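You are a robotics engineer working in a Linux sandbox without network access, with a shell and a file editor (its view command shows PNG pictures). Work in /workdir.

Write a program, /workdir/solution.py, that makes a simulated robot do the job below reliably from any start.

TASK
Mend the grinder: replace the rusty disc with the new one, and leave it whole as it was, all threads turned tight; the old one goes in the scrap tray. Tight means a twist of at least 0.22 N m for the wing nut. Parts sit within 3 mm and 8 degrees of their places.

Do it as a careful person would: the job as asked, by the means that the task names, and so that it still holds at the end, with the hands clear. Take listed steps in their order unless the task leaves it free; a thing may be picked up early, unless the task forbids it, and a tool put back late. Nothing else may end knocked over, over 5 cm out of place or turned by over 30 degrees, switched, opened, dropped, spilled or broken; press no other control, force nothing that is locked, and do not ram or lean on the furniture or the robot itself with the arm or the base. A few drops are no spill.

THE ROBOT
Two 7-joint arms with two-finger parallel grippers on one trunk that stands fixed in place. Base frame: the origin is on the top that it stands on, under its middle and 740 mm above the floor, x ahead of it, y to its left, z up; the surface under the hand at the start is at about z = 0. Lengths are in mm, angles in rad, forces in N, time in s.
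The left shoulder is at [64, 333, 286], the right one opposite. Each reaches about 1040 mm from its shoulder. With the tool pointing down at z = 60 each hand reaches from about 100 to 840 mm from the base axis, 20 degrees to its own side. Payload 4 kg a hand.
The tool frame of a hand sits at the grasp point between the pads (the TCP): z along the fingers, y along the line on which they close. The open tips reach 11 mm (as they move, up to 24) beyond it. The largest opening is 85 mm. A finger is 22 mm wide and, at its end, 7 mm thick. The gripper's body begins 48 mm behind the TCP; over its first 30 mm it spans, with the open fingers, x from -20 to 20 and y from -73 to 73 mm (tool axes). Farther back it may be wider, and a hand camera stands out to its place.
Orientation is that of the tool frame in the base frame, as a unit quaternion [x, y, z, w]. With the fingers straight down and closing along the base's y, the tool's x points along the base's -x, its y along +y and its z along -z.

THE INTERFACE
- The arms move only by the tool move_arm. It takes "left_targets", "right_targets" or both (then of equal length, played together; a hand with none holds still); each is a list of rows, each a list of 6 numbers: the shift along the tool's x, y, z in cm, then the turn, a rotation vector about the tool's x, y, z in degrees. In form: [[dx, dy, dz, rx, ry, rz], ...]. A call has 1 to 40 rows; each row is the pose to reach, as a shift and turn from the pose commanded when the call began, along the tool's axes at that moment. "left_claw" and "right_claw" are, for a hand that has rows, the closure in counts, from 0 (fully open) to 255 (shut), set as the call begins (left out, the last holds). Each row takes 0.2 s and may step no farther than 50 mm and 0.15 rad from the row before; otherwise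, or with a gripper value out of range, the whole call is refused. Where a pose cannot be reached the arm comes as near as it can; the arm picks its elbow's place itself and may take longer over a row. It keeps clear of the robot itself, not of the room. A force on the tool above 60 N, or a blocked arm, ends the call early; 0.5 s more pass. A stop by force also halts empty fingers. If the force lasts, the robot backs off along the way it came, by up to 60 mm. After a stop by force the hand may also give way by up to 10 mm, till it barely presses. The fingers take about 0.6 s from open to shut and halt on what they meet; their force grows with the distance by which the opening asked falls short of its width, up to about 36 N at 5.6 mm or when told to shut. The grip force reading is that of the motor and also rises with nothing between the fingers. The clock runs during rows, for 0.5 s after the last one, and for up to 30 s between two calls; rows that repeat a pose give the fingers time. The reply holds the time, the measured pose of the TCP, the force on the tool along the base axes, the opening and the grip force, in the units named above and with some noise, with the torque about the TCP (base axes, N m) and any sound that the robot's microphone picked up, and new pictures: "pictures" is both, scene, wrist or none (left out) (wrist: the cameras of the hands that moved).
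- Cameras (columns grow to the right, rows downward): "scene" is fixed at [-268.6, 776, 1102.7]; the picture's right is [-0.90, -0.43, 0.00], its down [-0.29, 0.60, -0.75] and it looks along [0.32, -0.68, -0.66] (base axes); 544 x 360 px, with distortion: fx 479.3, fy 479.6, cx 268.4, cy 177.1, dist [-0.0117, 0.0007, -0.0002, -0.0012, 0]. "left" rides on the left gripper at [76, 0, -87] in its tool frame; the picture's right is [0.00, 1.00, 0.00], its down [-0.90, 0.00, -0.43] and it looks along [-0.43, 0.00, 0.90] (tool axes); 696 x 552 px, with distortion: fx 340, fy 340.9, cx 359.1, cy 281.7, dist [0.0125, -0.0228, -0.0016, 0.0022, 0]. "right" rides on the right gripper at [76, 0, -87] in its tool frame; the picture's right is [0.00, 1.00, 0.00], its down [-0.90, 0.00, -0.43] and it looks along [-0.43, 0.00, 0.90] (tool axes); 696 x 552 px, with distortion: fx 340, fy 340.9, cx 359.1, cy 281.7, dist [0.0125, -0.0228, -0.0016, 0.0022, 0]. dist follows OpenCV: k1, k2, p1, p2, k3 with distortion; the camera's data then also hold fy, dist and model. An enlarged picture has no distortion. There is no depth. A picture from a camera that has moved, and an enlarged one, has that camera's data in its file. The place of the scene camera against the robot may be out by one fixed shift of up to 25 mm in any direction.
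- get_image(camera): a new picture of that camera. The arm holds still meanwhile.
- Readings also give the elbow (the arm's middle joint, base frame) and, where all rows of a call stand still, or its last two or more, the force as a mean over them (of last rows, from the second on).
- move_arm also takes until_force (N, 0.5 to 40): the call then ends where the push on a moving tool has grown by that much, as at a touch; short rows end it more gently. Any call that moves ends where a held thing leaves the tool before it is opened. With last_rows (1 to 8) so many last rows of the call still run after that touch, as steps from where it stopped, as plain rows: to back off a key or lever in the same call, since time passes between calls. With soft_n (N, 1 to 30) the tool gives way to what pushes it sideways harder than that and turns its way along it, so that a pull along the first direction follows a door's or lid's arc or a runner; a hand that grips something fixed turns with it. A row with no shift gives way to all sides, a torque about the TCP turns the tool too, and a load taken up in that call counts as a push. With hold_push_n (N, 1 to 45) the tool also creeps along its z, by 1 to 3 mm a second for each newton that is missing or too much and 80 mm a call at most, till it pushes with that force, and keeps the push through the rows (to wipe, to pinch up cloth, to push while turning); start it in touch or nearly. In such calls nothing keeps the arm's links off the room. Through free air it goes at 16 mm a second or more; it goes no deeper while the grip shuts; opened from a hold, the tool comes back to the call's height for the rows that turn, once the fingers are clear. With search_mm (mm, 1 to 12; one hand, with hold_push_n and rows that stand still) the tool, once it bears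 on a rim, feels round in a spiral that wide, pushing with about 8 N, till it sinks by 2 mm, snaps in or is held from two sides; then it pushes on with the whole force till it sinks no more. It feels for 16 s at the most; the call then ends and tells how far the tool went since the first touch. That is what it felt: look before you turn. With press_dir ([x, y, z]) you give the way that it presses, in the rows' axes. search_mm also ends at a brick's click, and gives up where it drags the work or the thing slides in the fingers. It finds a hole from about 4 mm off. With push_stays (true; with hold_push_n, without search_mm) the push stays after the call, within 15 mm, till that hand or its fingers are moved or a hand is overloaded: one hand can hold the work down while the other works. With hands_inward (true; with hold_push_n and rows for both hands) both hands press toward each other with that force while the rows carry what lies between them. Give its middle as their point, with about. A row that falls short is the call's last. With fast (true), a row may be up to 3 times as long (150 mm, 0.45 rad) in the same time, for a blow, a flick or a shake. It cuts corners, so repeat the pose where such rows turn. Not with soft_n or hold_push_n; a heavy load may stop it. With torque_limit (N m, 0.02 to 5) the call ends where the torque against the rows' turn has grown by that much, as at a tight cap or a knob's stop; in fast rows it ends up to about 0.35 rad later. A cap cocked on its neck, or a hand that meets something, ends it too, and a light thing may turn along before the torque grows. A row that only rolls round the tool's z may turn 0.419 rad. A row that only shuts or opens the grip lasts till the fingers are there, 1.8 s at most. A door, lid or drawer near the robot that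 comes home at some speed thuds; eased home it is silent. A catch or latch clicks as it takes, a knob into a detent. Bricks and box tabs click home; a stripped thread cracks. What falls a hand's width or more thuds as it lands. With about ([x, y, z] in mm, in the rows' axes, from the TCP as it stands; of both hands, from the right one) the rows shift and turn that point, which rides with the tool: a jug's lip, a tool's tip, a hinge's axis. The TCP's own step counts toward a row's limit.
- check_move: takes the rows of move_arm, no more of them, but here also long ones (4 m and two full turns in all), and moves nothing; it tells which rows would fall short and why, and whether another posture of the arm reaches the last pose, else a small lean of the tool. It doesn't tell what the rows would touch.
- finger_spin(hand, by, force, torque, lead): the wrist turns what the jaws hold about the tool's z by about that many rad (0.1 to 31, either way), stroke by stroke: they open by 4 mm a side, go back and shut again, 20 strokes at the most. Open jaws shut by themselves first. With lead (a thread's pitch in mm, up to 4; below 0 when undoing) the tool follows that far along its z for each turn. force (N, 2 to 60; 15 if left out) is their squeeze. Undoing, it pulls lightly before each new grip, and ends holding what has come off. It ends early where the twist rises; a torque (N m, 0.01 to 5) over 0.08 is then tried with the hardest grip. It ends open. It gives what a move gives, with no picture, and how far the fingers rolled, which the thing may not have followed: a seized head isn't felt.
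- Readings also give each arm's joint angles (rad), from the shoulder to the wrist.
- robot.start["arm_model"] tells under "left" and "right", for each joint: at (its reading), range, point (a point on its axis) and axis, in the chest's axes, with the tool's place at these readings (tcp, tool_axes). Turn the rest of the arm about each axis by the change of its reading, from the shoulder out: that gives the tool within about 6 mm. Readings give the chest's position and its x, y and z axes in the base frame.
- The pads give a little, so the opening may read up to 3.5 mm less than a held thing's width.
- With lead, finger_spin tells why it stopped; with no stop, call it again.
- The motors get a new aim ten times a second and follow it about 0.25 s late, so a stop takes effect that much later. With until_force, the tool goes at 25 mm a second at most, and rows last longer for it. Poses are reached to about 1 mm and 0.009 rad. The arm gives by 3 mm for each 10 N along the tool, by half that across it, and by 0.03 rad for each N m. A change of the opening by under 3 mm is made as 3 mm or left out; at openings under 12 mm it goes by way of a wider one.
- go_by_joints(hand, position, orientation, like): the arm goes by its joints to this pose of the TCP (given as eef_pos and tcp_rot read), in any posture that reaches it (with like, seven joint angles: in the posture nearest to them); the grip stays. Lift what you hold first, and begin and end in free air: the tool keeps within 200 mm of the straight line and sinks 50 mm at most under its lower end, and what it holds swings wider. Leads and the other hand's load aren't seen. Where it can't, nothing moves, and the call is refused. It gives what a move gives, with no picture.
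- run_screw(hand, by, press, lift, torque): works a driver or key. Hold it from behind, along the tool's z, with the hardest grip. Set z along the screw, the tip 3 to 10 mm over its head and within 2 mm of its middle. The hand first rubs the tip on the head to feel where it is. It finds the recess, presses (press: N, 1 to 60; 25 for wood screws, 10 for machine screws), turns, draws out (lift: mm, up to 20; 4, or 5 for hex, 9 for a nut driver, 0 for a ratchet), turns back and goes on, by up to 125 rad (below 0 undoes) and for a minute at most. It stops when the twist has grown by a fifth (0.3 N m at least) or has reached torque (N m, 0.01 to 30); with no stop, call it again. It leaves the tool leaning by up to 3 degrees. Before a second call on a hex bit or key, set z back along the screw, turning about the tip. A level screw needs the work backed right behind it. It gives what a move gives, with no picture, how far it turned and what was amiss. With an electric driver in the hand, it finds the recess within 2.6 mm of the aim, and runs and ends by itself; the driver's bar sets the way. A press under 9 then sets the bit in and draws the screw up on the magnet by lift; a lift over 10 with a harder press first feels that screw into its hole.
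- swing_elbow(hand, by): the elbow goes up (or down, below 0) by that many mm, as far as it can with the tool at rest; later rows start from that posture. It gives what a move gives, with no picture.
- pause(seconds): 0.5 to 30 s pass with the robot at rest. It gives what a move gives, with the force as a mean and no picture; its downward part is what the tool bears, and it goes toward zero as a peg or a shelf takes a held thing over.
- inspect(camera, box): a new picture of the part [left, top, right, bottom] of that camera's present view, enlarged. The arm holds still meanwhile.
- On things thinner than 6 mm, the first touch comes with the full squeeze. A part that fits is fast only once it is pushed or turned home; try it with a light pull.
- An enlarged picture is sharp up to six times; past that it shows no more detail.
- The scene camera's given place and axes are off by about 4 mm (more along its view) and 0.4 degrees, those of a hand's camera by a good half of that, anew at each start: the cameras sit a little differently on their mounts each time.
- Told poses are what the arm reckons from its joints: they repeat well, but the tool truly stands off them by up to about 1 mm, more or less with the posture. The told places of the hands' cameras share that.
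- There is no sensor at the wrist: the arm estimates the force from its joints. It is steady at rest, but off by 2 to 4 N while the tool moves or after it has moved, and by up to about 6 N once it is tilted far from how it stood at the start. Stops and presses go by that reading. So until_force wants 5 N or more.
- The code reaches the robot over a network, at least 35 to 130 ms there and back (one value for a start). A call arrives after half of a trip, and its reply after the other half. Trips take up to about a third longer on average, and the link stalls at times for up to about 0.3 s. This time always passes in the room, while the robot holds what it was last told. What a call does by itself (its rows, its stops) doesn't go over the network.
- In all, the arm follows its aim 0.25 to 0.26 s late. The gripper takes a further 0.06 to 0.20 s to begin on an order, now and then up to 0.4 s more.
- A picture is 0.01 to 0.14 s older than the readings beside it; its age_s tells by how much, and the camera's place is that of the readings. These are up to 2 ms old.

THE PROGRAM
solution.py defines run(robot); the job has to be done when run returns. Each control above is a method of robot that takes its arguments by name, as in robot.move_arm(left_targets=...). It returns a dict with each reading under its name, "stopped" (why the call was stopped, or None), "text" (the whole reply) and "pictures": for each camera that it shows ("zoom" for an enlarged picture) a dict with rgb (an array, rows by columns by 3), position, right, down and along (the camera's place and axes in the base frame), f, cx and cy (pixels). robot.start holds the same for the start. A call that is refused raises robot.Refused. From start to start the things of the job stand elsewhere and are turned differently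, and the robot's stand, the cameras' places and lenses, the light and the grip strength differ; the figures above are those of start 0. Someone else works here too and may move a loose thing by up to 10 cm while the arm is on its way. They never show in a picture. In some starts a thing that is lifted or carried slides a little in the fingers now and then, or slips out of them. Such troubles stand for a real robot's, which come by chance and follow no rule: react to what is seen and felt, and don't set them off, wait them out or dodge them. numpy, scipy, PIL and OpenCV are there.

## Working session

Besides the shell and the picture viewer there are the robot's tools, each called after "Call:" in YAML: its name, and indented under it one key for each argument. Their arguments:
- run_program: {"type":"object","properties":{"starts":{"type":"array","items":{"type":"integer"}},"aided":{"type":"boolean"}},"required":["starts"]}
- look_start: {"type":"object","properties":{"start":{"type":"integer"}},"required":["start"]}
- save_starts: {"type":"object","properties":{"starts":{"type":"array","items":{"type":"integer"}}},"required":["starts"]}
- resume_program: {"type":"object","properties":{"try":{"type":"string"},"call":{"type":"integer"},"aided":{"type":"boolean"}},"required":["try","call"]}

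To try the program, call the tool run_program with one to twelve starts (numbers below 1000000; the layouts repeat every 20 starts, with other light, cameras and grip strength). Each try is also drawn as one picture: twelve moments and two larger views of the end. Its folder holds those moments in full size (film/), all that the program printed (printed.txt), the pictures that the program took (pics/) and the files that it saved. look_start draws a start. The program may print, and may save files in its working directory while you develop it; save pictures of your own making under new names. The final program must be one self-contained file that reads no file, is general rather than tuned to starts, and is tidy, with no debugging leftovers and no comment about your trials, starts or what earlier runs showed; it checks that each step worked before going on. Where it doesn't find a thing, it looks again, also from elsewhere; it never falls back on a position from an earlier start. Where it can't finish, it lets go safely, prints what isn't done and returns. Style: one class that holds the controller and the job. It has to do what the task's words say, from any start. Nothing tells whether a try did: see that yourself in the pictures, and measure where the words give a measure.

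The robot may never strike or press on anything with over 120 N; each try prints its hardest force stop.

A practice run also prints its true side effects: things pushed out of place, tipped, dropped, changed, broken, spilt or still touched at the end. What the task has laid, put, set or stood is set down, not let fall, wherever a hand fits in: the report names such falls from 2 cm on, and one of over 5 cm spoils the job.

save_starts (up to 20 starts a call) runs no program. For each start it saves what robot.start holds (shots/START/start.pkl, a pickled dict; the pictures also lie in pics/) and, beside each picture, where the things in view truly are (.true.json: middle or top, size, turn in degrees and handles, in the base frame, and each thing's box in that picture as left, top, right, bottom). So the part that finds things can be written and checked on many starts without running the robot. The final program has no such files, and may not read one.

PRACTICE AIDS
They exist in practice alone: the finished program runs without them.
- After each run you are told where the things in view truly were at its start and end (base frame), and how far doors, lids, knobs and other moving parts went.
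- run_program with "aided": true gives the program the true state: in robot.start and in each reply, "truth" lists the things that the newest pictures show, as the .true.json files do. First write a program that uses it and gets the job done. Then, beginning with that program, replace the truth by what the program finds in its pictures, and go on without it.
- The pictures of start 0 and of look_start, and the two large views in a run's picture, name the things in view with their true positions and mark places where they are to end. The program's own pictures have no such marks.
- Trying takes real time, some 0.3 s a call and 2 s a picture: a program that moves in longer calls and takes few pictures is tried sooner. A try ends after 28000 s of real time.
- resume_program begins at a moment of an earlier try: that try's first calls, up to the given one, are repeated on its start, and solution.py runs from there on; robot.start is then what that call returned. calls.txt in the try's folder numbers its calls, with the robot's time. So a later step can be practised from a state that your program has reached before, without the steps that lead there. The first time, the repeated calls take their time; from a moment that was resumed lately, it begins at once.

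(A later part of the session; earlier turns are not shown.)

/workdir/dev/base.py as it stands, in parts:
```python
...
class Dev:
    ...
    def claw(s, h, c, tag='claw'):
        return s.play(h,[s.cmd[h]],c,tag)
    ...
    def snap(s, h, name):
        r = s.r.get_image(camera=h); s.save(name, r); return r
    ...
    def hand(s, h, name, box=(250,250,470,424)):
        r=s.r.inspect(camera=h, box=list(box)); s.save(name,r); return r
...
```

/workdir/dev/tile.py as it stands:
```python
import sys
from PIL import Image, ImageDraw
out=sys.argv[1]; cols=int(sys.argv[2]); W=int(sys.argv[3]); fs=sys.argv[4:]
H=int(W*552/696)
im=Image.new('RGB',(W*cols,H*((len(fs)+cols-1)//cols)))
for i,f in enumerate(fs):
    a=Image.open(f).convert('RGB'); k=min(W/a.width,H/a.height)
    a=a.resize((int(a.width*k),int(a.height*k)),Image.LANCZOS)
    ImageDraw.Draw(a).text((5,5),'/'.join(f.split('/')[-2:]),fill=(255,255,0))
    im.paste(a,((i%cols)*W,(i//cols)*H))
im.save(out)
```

Call:
resume_program:
  try: "004_start1"
  call: 29
  aided: true

```text
start 1: the program ran to its end; ended at 246 s after 40 calls; force stops 0; side effects: none; picture: runs/005_start1/film.png
truly, at the start (base frame, mm): new disc middle [299.0, -436.0, 14.0], turned -5.0 degrees; pressure bridge middle [260.0, -200.0, 153.0], turned -90.0 degrees; wing nut middle [260.0, -128.0, 152.0], turned -90.0 degrees; wing nut middle [260.0, -272.0, 152.0], turned -90.0 degrees; rusty disc middle [260.0, -200.0, 114.0], turned -90.0 degrees; scrap tray top [181.0, 36.0, 4.0], turned -57.0 degrees; scrubbing brush middle [610.0, 103.0, 42.0], turned -84.0 degrees; leaflet middle [527.0, -554.0, 133.0], turned -93.0 degrees
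truly, at the end (base frame, mm): new disc middle [299.0, -436.0, 14.0], turned -5.0 degrees; pressure bridge middle [260.0, -200.0, 153.0], turned -90.0 degrees; wing nut middle [260.0, -128.0, 152.0], turned -164.0 degrees; wing nut middle [260.0, -272.0, 152.0], turned -90.0 degrees; rusty disc middle [260.0, -200.0, 114.0], turned -90.0 degrees; scrap tray top [181.0, 36.0, 4.0], turned -57.0 degrees; scrap tray middle [181.0, 36.0, 20.0], turned -57.0 degrees; scrubbing brush middle [610.0, 103.0, 42.0], turned -84.0 degrees; noodle bowl middle [570.0, 370.0, 43.0], turned -90.0 degrees
 e=[0.0, 0.1, 0.0] yaw=90.0 F=[-1.7, -1.4, 0.1] Tz=0.26 o=16.5 stop=None 
[do0] t=136.1 p=[260.0, -127.7, 173.2] e=[0.0, 0.3, -0.6] yaw=90.1 F=[0.2, 0.8, -3.0] Tz=0.08 o=15.6 stop=None 
[do1] t=145.5 p=[260.0, -127.3, 173.4] e=[0.0, 0.7, 0.2] yaw=89.8 F=[1.5, 2.6, -0.7] Tz=0.29 o=15.6 stop=None 
[do2] t=154.2 p=[260.0, -128.3, 172.7] e=[0.0, -0.3, 0.2] yaw=89.8 F=[1.4, 1.4, 0.0] Tz=0.18 o=15.6 stop=None 
[do3] t=163.9 p=[259.8, -127.8, 171.3] e=[-0.2, 0.2, -0.6] yaw=89.9 F=[0.3, -0.8, -2.2] Tz=0.18 o=15.6 stop=None 
[do4] t=173.6 p=[260.2, -128.1, 172.7] e=[0.2, -0.1, 1.4] yaw=90.0 F=[-0.5, 0.1, 2.6] Tz=0.01 o=15.6 stop=None 
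[do5] t=182.1 p=[260.0, -127.9, 170.6] e=[0.0, 0.1, -0.1] yaw=89.8 F=[-0.3, -0.8, -0.3] Tz=-0.08 o=15.6 stop=None 
[do6] t=191.8 p=[260.1, -127.8, 169.6] e=[0.1, 0.2, -0.4] yaw=90.1 F=[0.1, -0.7, -2.9] Tz=0.04 o=15.6 stop=None 
[do7] t=200.5 p=[260.1, -128.0, 170.0] e=[0.1, 0.0, 0.6] yaw=89.8 F=[-0.8, -0.9, 0.5] Tz=0.05 o=15.6 stop=None 
[do8] t=209.5 p=[260.1, -127.7, 169.7] e=[0.1, 0.3, 0.9] yaw=90.0 F=[1.6, -0.2, -0.8] Tz=0.07 o=15.6 stop=None 
[do9] t=219.8 p=[259.9, -127.7, 167.9] e=[-0.1, 0.3, -0.2] yaw=90.0 F=[0.6, 0.4, -1.1] Tz=0.05 o=15.6 stop=None 
[do10] t=229.4 p=[260.1, -128.1, 168.8] e=[0.1, -0.1, 1.3] yaw=89.8 F=[-1.0, -0.2, -1.1] Tz=0.15 o=15.6 stop=None 
[do11] t=237.6 p=[260.4, -128.0, 167.0] e=[0.4, 0.0, 0.1] yaw=-163.8 F=[-1.9, -0.4, -0.9] Tz=-0.2 o=15.6 stop=stopped in row 8 (right hand): the torque grew by the amount asked; the commanded pose is now the measured one ['stopped in row 8 (right hand): the torque grew by the amount asked; the commanded pose is now the measured one']
[-0.08, -0.09, 0.08]
       wing nut [260.0, -128.0, 152.0] -142.0 0 [141.0, 163.0]
       wing nut [260.0, -272.0, 152.0] -90.0 0 [141.0, 163.0]
[roll] t=240.6 p=[260.4, -128.1, 167.0] e=[0.0, -0.1, 0.0] yaw=-170.7 F=[-0.9, 0.4, -0.8] Tz=0.31 o=16.1 stop=None 
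[roll] t=241.9 p=[260.3, -128.1, 166.9] e=[-0.1, -0.1, -0.1] yaw=-178.4 F=[-2.0, -0.8, 3.5] Tz=0.55 o=16.1 stop=None 
[roll] t=243.1 p=[260.2, -128.1, 166.9] e=[-0.2, -0.1, -0.1] yaw=173.7 F=[-0.2, 0.9, -0.1] Tz=0.57 o=16.5 stop=None 
[roll] t=244.3 p=[260.2, -128.0, 166.9] e=[-0.2, 0.0, -0.1] yaw=165.9 F=[1.5, 0.8, 0.1] Tz=0.69 o=16.7 stop=None 
[claw] t=245.6 p=[260.2, -128.0, 166.8] e=[-0.2, 0.0, -0.2] yaw=164.8 F=[0.5, 0.8, 0.0] Tz=0.11 o=55.7 stop=None 
       wing nut [260.0, -128.0, 152.0] -164.0 0 [141.0, 163.0]
       wing nut [260.0, -272.0, 152.0] -90.0 0 [141.0, 163.0]
```

```bash
cd /workdir; ls runs; cut -c1-200 runs/005*/printed.txt | grep -v "272.0" | head -20
```

```text
002_start1
003_start1
004_start1
004_start5
005_start1
[go] t=117.7 p=[259.6, -128.8, 189.9] e=[-0.4, -0.8, -0.1] yaw=-90.2 F=[0.2, -0.9, -1.8] Tz=0.14 o=16.7 stop=None 
[roll] t=118.9 p=[259.9, -128.2, 190.7] e=[-0.1, -0.2, 0.7] yaw=-140.2 F=[-0.1, -0.3, -0.3] Tz=-0.08 o=16.7 stop=None 
[go] t=120.9 p=[259.9, -128.2, 174.9] e=[-0.1, -0.2, 4.9] yaw=-139.9 F=[-0.1, 0.3, 0.9] Tz=0.16 o=16.7 stop=stopped in row 7 (right hand): the force on the tool changed by as much as was asked; the co
       wing nut [260.0, -128.0, 159.0] -129.0 0 [149.0, 170.0]
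[first] t=124.2 p=[260.0, -127.9, 174.4] e=[0.0, 0.1, -0.5] yaw=90.0 F=[-0.8, -0.2, -3.0] Tz=0.32 o=16.5 stop=None 
       wing nut [260.0, -128.0, 159.0] 102.0 0 [148.0, 170.0]
[pull] t=125.5 p=[260.0, -127.9, 174.4] e=[0.0, 0.1, -3.0] yaw=90.0 F=[-0.3, 0.5, -9.4] Tz=0.25 o=16.5 stop=None 
[go] t=126.6 p=[260.0, -127.9, 174.4] e=[0.0, 0.1, 0.0] yaw=90.0 F=[-1.7, -1.4, 0.1] Tz=0.26 o=16.5 stop=None 
[do0] t=136.1 p=[260.0, -127.7, 173.2] e=[0.0, 0.3, -0.6] yaw=90.1 F=[0.2, 0.8, -3.0] Tz=0.08 o=15.6 stop=None 
[do1] t=145.5 p=[260.0, -127.3, 173.4] e=[0.0, 0.7, 0.2] yaw=89.8 F=[1.5, 2.6, -0.7] Tz=0.29 o=15.6 stop=None 
[do2] t=154.2 p=[260.0, -128.3, 172.7] e=[0.0, -0.3, 0.2] yaw=89.8 F=[1.4, 1.4, 0.0] Tz=0.18 o=15.6 stop=None 
[do3] t=163.9 p=[259.8, -127.8, 171.3] e=[-0.2, 0.2, -0.6] yaw=89.9 F=[0.3, -0.8, -2.2] Tz=0.18 o=15.6 stop=None 
[do4] t=173.6 p=[260.2, -128.1, 172.7] e=[0.2, -0.1, 1.4] yaw=90.0 F=[-0.5, 0.1, 2.6] Tz=0.01 o=15.6 stop=None 
[do5] t=182.1 p=[260.0, -127.9, 170.6] e=[0.0, 0.1, -0.1] yaw=89.8 F=[-0.3, -0.8, -0.3] Tz=-0.08 o=15.6 stop=None 
[do6] t=191.8 p=[260.1, -127.8, 169.6] e=[0.1, 0.2, -0.4] yaw=90.1 F=[0.1, -0.7, -2.9] Tz=0.04 o=15.6 stop=None 
[do7] t=200.5 p=[260.1, -128.0, 170.0] e=[0.1, 0.0, 0.6] yaw=89.8 F=[-0.8, -0.9, 0.5] Tz=0.05 o=15.6 stop=None 
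[do8] t=209.5 p=[260.1, -127.7, 169.7] e=[0.1, 0.3, 0.9] yaw=90.0 F=[1.6, -0.2, -0.8] Tz=0.07 o=15.6 stop=None 
[do9] t=219.8 p=[259.9, -127.7, 167.9] e=[-0.1, 0.3, -0.2] yaw=90.0 F=[0.6, 0.4, -1.1] Tz=0.05 o=15.6 stop=None 
[do10] t=229.4 p=[260.1, -128.1, 168.8] e=[0.1, -0.1, 1.3] yaw=89.8 F=[-1.0, -0.2, -1.1] Tz=0.15 o=15.6 stop=None 
[do11] t=237.6 p=[260.4, -128.0, 167.0] e=[0.4, 0.0, 0.1] yaw=-163.8 F=[-1.9, -0.4, -0.9] Tz=-0.2 o=15.6 stop=stopped in row 8 (right hand): the torque grew by the amount asked; the commanded pose is 
```

```bash
cd /workdir
cat > dev/col.py <<'EOF'
import pickle,json,numpy as np,cv2
np.set_printoptions(precision=2,suppress=True,linewidth=220)
def proj(p,P):
    d=np.atleast_2d(P)-p['position']; z=d@p['along']; x=d@p['right']/z; y=d@p['down']/z
    k1,k2,p1,p2,k3=p['dist']; r=x*x+y*y; g=1+k1*r+k2*r*r
    return np.c_[p['cx']+p['f']*(x*g+2*p1*x*y+p2*(r+2*x*x)),p['cy']+p['fy']*(y*g+p1*(r+2*y*y)+2*p2*x*y)]
rows={}
for s in range(20):
    d=pickle.load(open(f'shots/{s}/start.pkl','rb'))
    T={t['name']:t for t in json.load(open(f'shots/{s}/pics/000_left.true.json'))['things']}
    G=np.array(T['pressure bridge']['centre'][:2]); a=np.radians(T['pressure bridge']['yaw'])
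    X=np.array([np.cos(a),np.sin(a)]);Y=np.array([-X[1],X[0]])
    for c in ['scene','left','right']:
        p=d['pictures'][c]; im=cv2.GaussianBlur(p['rgb'].astype(np.float32),(0,0),1)+4
        u=np.log(im[...,0]/im[...,1]); v=np.log(im[...,1]/im[...,2]); L=im.mean(2)
        m=(u>0.1)&(u<0.5)&(v>0.35)&(v<1.0)&(L>40)
        w=np.array([np.median(u[m]),np.median(v[m]),np.median(L[m])])
        rows.setdefault('woodabs',[]).append(w)
        rows.setdefault('woodspread',[]).append([u[m].std(),v[m].std(),0])
        def at(name,pts):
            q=np.round(proj(p,np.array(pts))).astype(int)
            ok=(q[:,0]>0)&(q[:,1]>0)&(q[:,0]<im.shape[1])&(q[:,1]<(330 if c!='scene' else 360))
            if ok.sum()<len(pts)*0.7: return
            q=q[ok]; rows.setdefault(name,[]).append([np.median(u[q[:,1],q[:,0]])-w[0],np.median(v[q[:,1],q[:,0]])-w[1],np.median(L[q[:,1],q[:,0]])/w[2]])
        g=lambda x,y,z:[*(G+x*X+y*Y),z]
        if c=='scene': continue
        at('bridge',[g(x,0,141) for x in (-45,-35,-25,25,35,45)])
        at('rust',[g(x,y,110) for x in (-12,0,12) for y in (-38,-30,30,38)])
        at('plate',[g(x,y,10) for x in (-55,55) for y in (-45,-30,30,45)])
        at('flour',[g(-90+x,112+y,0) for x in (-10,0,10) for y in (-10,0,10)])
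        D=np.array(T['new disc']['centre']); at('disc',[D+[30*np.cos(t),30*np.sin(t),-2] for t in range(7)])
        at('discshadow',[D+[54*np.cos(t),54*np.sin(t),-14] for t in range(7)])
        at('wall',[g(x,450,30) for x in (-50,0,50)])
        if 'scrap tray' in T:
            D=np.array(T['scrap tray']['centre']); at('tray',[D+[30*np.cos(t),30*np.sin(t),-2] for t in range(7)])
for k,v in rows.items():
    v=np.array(v); print(k,len(v),*[np.percentile(v[:,i],[0,10,50,90,100]) for i in range(3)])
EOF
python3 dev/col.py
```

```text
Traceback (most recent call last):
  File "/workdir/dev/col.py", line 35, in <module>
    D=np.array(T['scrap tray']['centre']); at('tray',[D+[30*np.cos(t),30*np.sin(t),-2] for t in range(7)])
               ~~~~~~~~~~~~~~~^^^^^^^^^^
KeyError: 'centre'
```

```bash
cd /workdir; sed -i "s/if 'scrap tray' in T:/if 'centre' in T.get('scrap tray',{}):/" dev/col.py; python3 dev/col.py; python3 -c "
import json
for s in range(20):
    T=json.load(open(f'shots/{s}/pics/000_left.true.json'))['things']
    print(s,[(t.get('top'),t['yaw']) for t in T if t['name']=='scrap tray' and 'top' in t], end='; ')
"
```

```text
woodabs 60 [0.22 0.23 0.28 0.31 0.34] [0.37 0.39 0.42 0.45 0.47] [ 81.93  91.43 102.67 123.33 131.98]
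woodspread 60 [0.02 0.02 0.02 0.03 0.03] [0.02 0.03 0.05 0.07 0.1 ] [0. 0. 0. 0. 0.]
bridge 31 [-0.3  -0.3  -0.29 -0.28 -0.26] [-0.46 -0.45 -0.43 -0.41 -0.41] [1.02 1.12 1.26 1.77 1.81]
rust 33 [0.08 0.23 0.25 0.26 0.27] [-0.25 -0.16 -0.13 -0.11 -0.1 ] [0.55 0.55 0.59 0.65 0.69]
plate 36 [-0.23 -0.17  0.05  0.11  0.14] [-0.37 -0.33 -0.16 -0.09 -0.07] [0.44 0.5  0.62 0.77 0.98]
flour 36 [-0.2  -0.09 -0.07 -0.03 -0.02] [-0.36 -0.18 -0.15 -0.1  -0.1 ] [0.97 1.06 1.18 1.27 1.36]
disc 31 [-0.31 -0.29 -0.28 -0.27 -0.25] [-0.47 -0.46 -0.44 -0.42 -0.41] [1.16 1.24 1.69 2.03 2.29]
discshadow 30 [-0.09 -0.03 -0.01  0.01  0.02] [-0.17 -0.07 -0.03 -0.    0.01] [0.76 0.79 0.87 1.02 1.22]
wall 4 [-0.26 -0.26 -0.25 -0.07  0.01] [-0.4  -0.4  -0.39 -0.25 -0.19] [0.91 1.13 1.64 1.82 1.89]
tray 9 [0.76 0.88 1.06 1.33 1.35] [-0.37 -0.37 -0.32 -0.3  -0.29] [0.78 0.8  0.88 1.03 1.1 ]
0 [([470.0, -458.0, 4.0], 121.0)]; 1 [([181.0, 36.0, 4.0], -57.0)]; 2 [([97.0, 132.0, 4.0], -33.0)]; 3 [([531.0, 448.0, 4.0], -114.0)]; 4 [([143.0, 133.0, 4.0], -33.0)]; 5 [([218.0, -100.0, 4.0], -117.0)]; 6 [([102.0, 104.0, 4.0], -47.0)]; 7 [([93.0, 125.0, 4.0], -42.0)]; 8 [([206.0, 196.0, 4.0], -98.0)]; 9 [([240.0, 183.0, 4.0], -124.0)]; 10 [([194.0, 39.0, 4.0], -18.0)]; 11 [([127.0, -123.0, 4.0], -26.0)]; 12 [([264.0, 89.0, 4.0], -55.0)]; 13 [([259.0, 115.0, 4.0], -51.0)]; 14 [([266.0, 528.0, 4.0], -89.0)]; 15 [([118.0, 140.0, 4.0], -53.0)]; 16 [([129.0, 164.0, 4.0], -75.0)]; 17 [([254.0, 86.0, 4.0], -48.0)]; 18 [([298.0, 466.0, 4.0], -53.0)]; 19 [([182.0, 95.0, 4.0], -127.0)]; 
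```

```bash
cd /workdir; cat dev/base.py > solution.py; cat >> solution.py <<'EOF'

def run(robot):
    d = Dev(robot)
    d.quiet=True
    for h in ('left','right'):
        d.hand(h,f'{h}_both',(130,300,590,480))
        if abs(robot.start['left_eef_pos'][1])<49:
            d.hand(h,f'{h}_a',(130,320,270,460))
            d.hand(h,f'{h}_b',(450,320,590,460))
    if abs(robot.start['left_eef_pos'][1])<25:
        for c in (60,120,170,210,255):
            r=d.claw('right',c); r=d.claw('right',c); print(c,r['right_opening'])
            d.hand('right',f'claw{c}',(160,290,560,480))
            d.snap('right',f'full{c}')
EOF
```

```text
(no output)
```

Call:
run_program:
  starts: [0,1,2,3,4,5,6,7,8,9,14,18]
  aided: true

```text
start 0: the program ran to its end; ended at 0 s after 6 calls; force stops 0; side effects: none; picture: runs/006_start0/film.png
truly, at the start (base frame, mm): new disc middle [250.0, 1.0, 14.0], turned 76.0 degrees; pressure bridge middle [276.0, -290.0, 153.0], turned 135.0 degrees; wing nut middle [327.0, -341.0, 152.0], turned 135.0 degrees; wing nut middle [225.0, -239.0, 152.0], turned 135.0 degrees; rusty disc middle [276.0, -290.0, 114.0], turned 135.0 degrees; scrap tray top [470.0, -458.0, 4.0], turned 121.0 degrees; scrap tray middle [470.0, -458.0, 20.0], turned 121.0 degrees
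truly, at the end (base frame, mm): new disc middle [250.0, 1.0, 14.0], turned 76.0 degrees; pressure bridge middle [276.0, -290.0, 153.0], turned 135.0 degrees; wing nut middle [327.0, -341.0, 152.0], turned 135.0 degrees; wing nut middle [225.0, -239.0, 152.0], turned 135.0 degrees; rusty disc middle [276.0, -290.0, 114.0], turned 135.0 degrees; scrap tray top [470.0, -458.0, 4.0], turned 121.0 degrees; scrap tray middle [470.0, -458.0, 20.0], turned 121.0 degrees

start 1: the program ran to its end; ended at 12 s after 26 calls; force stops 0; side effects: none; picture: runs/006_start1/film.png
truly, at the start (base frame, mm): new disc middle [299.0, -436.0, 14.0], turned -5.0 degrees; pressure bridge middle [260.0, -200.0, 153.0], turned -90.0 degrees; wing nut middle [260.0, -128.0, 152.0], turned -90.0 degrees; wing nut middle [260.0, -272.0, 152.0], turned -90.0 degrees; rusty disc middle [260.0, -200.0, 114.0], turned -90.0 degrees; scrap tray top [181.0, 36.0, 4.0], turned -57.0 degrees; scrubbing brush middle [610.0, 103.0, 42.0], turned -84.0 degrees; leaflet middle [527.0, -554.0, 133.0], turned -93.0 degrees
truly, at the end (base frame, mm): new disc middle [299.0, -436.0, 14.0], turned -5.0 degrees; pressure bridge middle [260.0, -200.0, 153.0], turned -90.0 degrees; wing nut middle [260.0, -128.0, 152.0], turned -90.0 degrees; wing nut middle [260.0, -272.0, 152.0], turned -90.0 degrees; rusty disc middle [260.0, -200.0, 114.0], turned -90.0 degrees; scrap tray top [181.0, 36.0, 4.0], turned -57.0 degrees; scrubbing brush middle [610.0, 103.0, 42.0], turned -84.0 degrees; leaflet middle [527.0, -554.0, 133.0], turned -93.0 degrees
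60 65.1
120 45.1
170 28.4
210 15.2
255 0.0

start 2: the program ran to its end; ended at 1 s after 6 calls; force stops 0; side effects: none; picture: runs/006_start2/film.png
truly, at the start (base frame, mm): new disc middle [307.0, -292.0, 14.0], turned 21.0 degrees; pressure bridge middle [219.0, -64.0, 153.0], turned -45.0 degrees; wing nut middle [168.0, -13.0, 152.0], turned -45.0 degrees; wing nut middle [270.0, -115.0, 152.0], turned -45.0 degrees; rusty disc middle [219.0, -64.0, 114.0], turned -45.0 degrees; scrap tray top [97.0, 132.0, 4.0], turned -33.0 degrees
truly, at the end (base frame, mm): new disc middle [307.0, -292.0, 14.0], turned 21.0 degrees; pressure bridge middle [219.0, -64.0, 153.0], turned -45.0 degrees; wing nut middle [168.0, -13.0, 152.0], turned -45.0 degrees; wing nut middle [270.0, -115.0, 152.0], turned -45.0 degrees; rusty disc middle [219.0, -64.0, 114.0], turned -45.0 degrees; scrap tray top [97.0, 132.0, 4.0], turned -33.0 degrees

start 3: the program ran to its end; ended at 0 s after 2 calls; force stops 0; side effects: none; picture: runs/006_start3/film.png
truly, at the start (base frame, mm): new disc middle [180.0, 195.0, 14.0], turned 142.0 degrees; pressure bridge middle [361.0, 276.0, 153.0], turned -135.0 degrees; wing nut middle [412.0, 327.0, 152.0], turned -135.0 degrees; wing nut middle [310.0, 225.0, 152.0], turned -135.0 degrees; rusty disc middle [361.0, 276.0, 114.0], turned -135.0 degrees; scrap tray top [531.0, 448.0, 4.0], turned -114.0 degrees; leaflet middle [237.0, -75.0, 133.0], turned -143.0 degrees
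truly, at the end (base frame, mm): new disc middle [180.0, 195.0, 14.0], turned 142.0 degrees; pressure bridge middle [361.0, 276.0, 153.0], turned -135.0 degrees; wing nut middle [412.0, 327.0, 152.0], turned -135.0 degrees; wing nut middle [310.0, 225.0, 152.0], turned -135.0 degrees; rusty disc middle [361.0, 276.0, 114.0], turned -135.0 degrees; scrap tray top [531.0, 448.0, 4.0], turned -114.0 degrees; leaflet middle [237.0, -75.0, 133.0], turned -143.0 degrees

start 4: the program ran to its end; ended at 0 s after 2 calls; force stops 0; side effects: none; picture: runs/006_start4/film.png
truly, at the start (base frame, mm): new disc middle [334.0, -234.0, 14.0], turned -76.0 degrees; pressure bridge middle [290.0, -64.0, 153.0], turned -45.0 degrees; wing nut middle [239.0, -13.0, 152.0], turned -45.0 degrees; wing nut middle [341.0, -115.0, 152.0], turned -45.0 degrees; rusty disc middle [290.0, -64.0, 114.0], turned -45.0 degrees; scrap tray top [143.0, 133.0, 4.0], turned -33.0 degrees; scrap tray middle [143.0, 133.0, 20.0], turned -33.0 degrees
truly, at the end (base frame, mm): new disc middle [334.0, -234.0, 14.0], turned -76.0 degrees; pressure bridge middle [290.0, -64.0, 153.0], turned -45.0 degrees; wing nut middle [239.0, -13.0, 152.0], turned -45.0 degrees; wing nut middle [341.0, -115.0, 152.0], turned -45.0 degrees; rusty disc middle [290.0, -64.0, 114.0], turned -45.0 degrees; scrap tray top [143.0, 133.0, 4.0], turned -33.0 degrees; scrap tray middle [143.0, 133.0, 20.0], turned -33.0 degrees

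start 5: the program ran to its end; ended at 0 s after 2 calls; force stops 0; side effects: none; picture: runs/006_start5/film.png
truly, at the start (base frame, mm): new disc middle [351.0, -439.0, 14.0], turned -156.0 degrees; pressure bridge middle [360.0, -250.0, 153.0], turned -90.0 degrees; wing nut middle [360.0, -178.0, 152.0], turned -90.0 degrees; wing nut middle [360.0, -322.0, 152.0], turned -90.0 degrees; rusty disc middle [360.0, -250.0, 114.0], turned -90.0 degrees; scrap tray top [218.0, -100.0, 4.0], turned -117.0 degrees; scrap tray middle [218.0, -100.0, 20.0], turned -117.0 degrees; scrubbing brush middle [710.0, 53.0, 42.0], turned -84.0 degrees
truly, at the end (base frame, mm): new disc middle [351.0, -439.0, 14.0], turned -156.0 degrees; pressure bridge middle [360.0, -250.0, 153.0], turned -90.0 degrees; wing nut middle [360.0, -178.0, 152.0], turned -90.0 degrees; wing nut middle [360.0, -322.0, 152.0], turned -90.0 degrees; rusty disc middle [360.0, -250.0, 114.0], turned -90.0 degrees; scrap tray top [218.0, -100.0, 4.0], turned -117.0 degrees; scrap tray middle [218.0, -100.0, 20.0], turned -117.0 degrees; scrubbing brush middle [710.0, 53.0, 42.0], turned -84.0 degrees

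start 6: the program ran to its end; ended at 0 s after 2 calls; force stops 0; side effects: none; picture: runs/006_start6/film.png
truly, at the start (base frame, mm): new disc middle [442.0, -208.0, 14.0], turned 7.0 degrees; pressure bridge middle [290.0, -64.0, 153.0], turned -45.0 degrees; wing nut middle [239.0, -13.0, 152.0], turned -45.0 degrees; wing nut middle [341.0, -115.0, 152.0], turned -45.0 degrees; rusty disc middle [290.0, -64.0, 114.0], turned -45.0 degrees; scrap tray top [102.0, 104.0, 4.0], turned -47.0 degrees
truly, at the end (base frame, mm): new disc middle [442.0, -208.0, 14.0], turned 7.0 degrees; pressure bridge middle [290.0, -64.0, 153.0], turned -45.0 degrees; wing nut middle [239.0, -13.0, 152.0], turned -45.0 degrees; wing nut middle [341.0, -115.0, 152.0], turned -45.0 degrees; rusty disc middle [290.0, -64.0, 114.0], turned -45.0 degrees; scrap tray top [102.0, 104.0, 4.0], turned -47.0 degrees

start 7: the program ran to its end; ended at 1 s after 6 calls; force stops 0; side effects: none; picture: runs/006_start7/film.png
truly, at the start (base frame, mm): new disc middle [260.0, -316.0, 14.0], turned 72.0 degrees; pressure bridge middle [219.0, -64.0, 153.0], turned -45.0 degrees; wing nut middle [168.0, -13.0, 152.0], turned -45.0 degrees; wing nut middle [270.0, -115.0, 152.0], turned -45.0 degrees; rusty disc middle [219.0, -64.0, 114.0], turned -45.0 degrees; scrap tray top [93.0, 125.0, 4.0], turned -42.0 degrees; leaflet middle [592.0, -97.0, 133.0], turned -33.0 degrees
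truly, at the end (base frame, mm): new disc middle [260.0, -316.0, 14.0], turned 72.0 degrees; pressure bridge middle [219.0, -64.0, 153.0], turned -45.0 degrees; wing nut middle [168.0, -13.0, 152.0], turned -45.0 degrees; wing nut middle [270.0, -115.0, 152.0], turned -45.0 degrees; rusty disc middle [219.0, -64.0, 114.0], turned -45.0 degrees; scrap tray top [93.0, 125.0, 4.0], turned -42.0 degrees; leaflet middle [592.0, -97.0, 133.0], turned -33.0 degrees

start 8: the program ran to its end; ended at 0 s after 2 calls; force stops 0; side effects: none; picture: runs/006_start8/film.png
truly, at the start (base frame, mm): new disc middle [61.0, -199.0, 14.0], turned -88.0 degrees; pressure bridge middle [260.0, -50.0, 153.0], turned -90.0 degrees; wing nut middle [260.0, 22.0, 152.0], turned -90.0 degrees; wing nut middle [260.0, -122.0, 152.0], turned -90.0 degrees; rusty disc middle [260.0, -50.0, 114.0], turned -90.0 degrees; scrap tray top [206.0, 196.0, 4.0], turned -98.0 degrees
truly, at the end (base frame, mm): new disc middle [61.0, -199.0, 14.0], turned -88.0 degrees; pressure bridge middle [260.0, -50.0, 153.0], turned -90.0 degrees; wing nut middle [260.0, 22.0, 152.0], turned -90.0 degrees; wing nut middle [260.0, -122.0, 152.0], turned -90.0 degrees; rusty disc middle [260.0, -50.0, 114.0], turned -90.0 degrees; scrap tray top [206.0, 196.0, 4.0], turned -98.0 degrees

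start 9: the program ran to its end; ended at 0 s after 2 calls; force stops 0; side effects: none; picture: runs/006_start9/film.png
truly, at the start (base frame, mm): new disc middle [249.0, -244.0, 14.0], turned -38.0 degrees; pressure bridge middle [260.0, -50.0, 153.0], turned -90.0 degrees; wing nut middle [260.0, 22.0, 152.0], turned -90.0 degrees; wing nut middle [260.0, -122.0, 152.0], turned -90.0 degrees; rusty disc middle [260.0, -50.0, 114.0], turned -90.0 degrees; scrap tray top [240.0, 183.0, 4.0], turned -124.0 degrees; scrap tray middle [240.0, 183.0, 20.0], turned -124.0 degrees; leaflet middle [448.0, -429.0, 133.0], turned -87.0 degrees
truly, at the end (base frame, mm): new disc middle [249.0, -244.0, 14.0], turned -38.0 degrees; pressure bridge middle [260.0, -50.0, 153.0], turned -90.0 degrees; wing nut middle [260.0, 22.0, 152.0], turned -90.0 degrees; wing nut middle [260.0, -122.0, 152.0], turned -90.0 degrees; rusty disc middle [260.0, -50.0, 114.0], turned -90.0 degrees; scrap tray top [240.0, 183.0, 4.0], turned -124.0 degrees; scrap tray middle [240.0, 183.0, 20.0], turned -124.0 degrees; leaflet middle [448.0, -429.0, 133.0], turned -87.0 degrees

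start 14: the program ran to its end; ended at 0 s after 2 calls; force stops 0; side effects: none; picture: runs/006_start14/film.png
truly, at the start (base frame, mm): new disc middle [241.0, 119.0, 14.0], turned -53.0 degrees; pressure bridge middle [310.0, 300.0, 153.0], turned -90.0 degrees; wing nut middle [310.0, 372.0, 152.0], turned -90.0 degrees; wing nut middle [310.0, 228.0, 152.0], turned -90.0 degrees; rusty disc middle [310.0, 300.0, 114.0], turned -90.0 degrees; scrap tray top [266.0, 528.0, 4.0], turned -89.0 degrees; leaflet middle [547.0, -93.0, 133.0], turned -76.0 degrees; scrap tray middle [266.0, 528.0, 20.0], turned -89.0 degrees
truly, at the end (base frame, mm): new disc middle [241.0, 119.0, 14.0], turned -53.0 degrees; pressure bridge middle [310.0, 300.0, 153.0], turned -90.0 degrees; wing nut middle [310.0, 372.0, 152.0], turned -90.0 degrees; wing nut middle [310.0, 228.0, 152.0], turned -90.0 degrees; rusty disc middle [310.0, 300.0, 114.0], turned -90.0 degrees; scrap tray top [266.0, 528.0, 4.0], turned -89.0 degrees; leaflet middle [547.0, -93.0, 133.0], turned -76.0 degrees; scrap tray middle [266.0, 528.0, 20.0], turned -89.0 degrees

start 18: the program ran to its end; ended at 0 s after 2 calls; force stops 0; side effects: none; picture: runs/006_start18/film.png
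truly, at the start (base frame, mm): new disc middle [195.0, 101.0, 14.0], turned 117.0 degrees; pressure bridge middle [360.0, 250.0, 153.0], turned -90.0 degrees; wing nut middle [360.0, 322.0, 152.0], turned -90.0 degrees; wing nut middle [360.0, 178.0, 152.0], turned -90.0 degrees; rusty disc middle [360.0, 250.0, 114.0], turned -90.0 degrees; scrap tray top [298.0, 466.0, 4.0], turned -53.0 degrees; leaflet middle [617.0, -51.0, 133.0], turned -84.0 degrees; scrap tray middle [298.0, 466.0, 20.0], turned -53.0 degrees
truly, at the end (base frame, mm): new disc middle [195.0, 101.0, 14.0], turned 117.0 degrees; pressure bridge middle [360.0, 250.0, 153.0], turned -90.0 degrees; wing nut middle [360.0, 322.0, 152.0], turned -90.0 degrees; wing nut middle [360.0, 178.0, 152.0], turned -90.0 degrees; rusty disc middle [360.0, 250.0, 114.0], turned -90.0 degrees; scrap tray top [298.0, 466.0, 4.0], turned -53.0 degrees; leaflet middle [617.0, -51.0, 133.0], turned -84.0 degrees; scrap tray middle [298.0, 466.0, 20.0], turned -53.0 degrees
```

```bash
cd /workdir; cd runs/006_start1; cat printed.txt; python3 ../../dev/tile.py ../../dev/t.png 3 620 right_a_zoom.png right_b_zoom.png left_a_zoom.png claw120_zoom.png claw210_zoom.png full210_right.png
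```

```text
60 65.1
120 45.1
170 28.4
210 15.2
255 0.0
```

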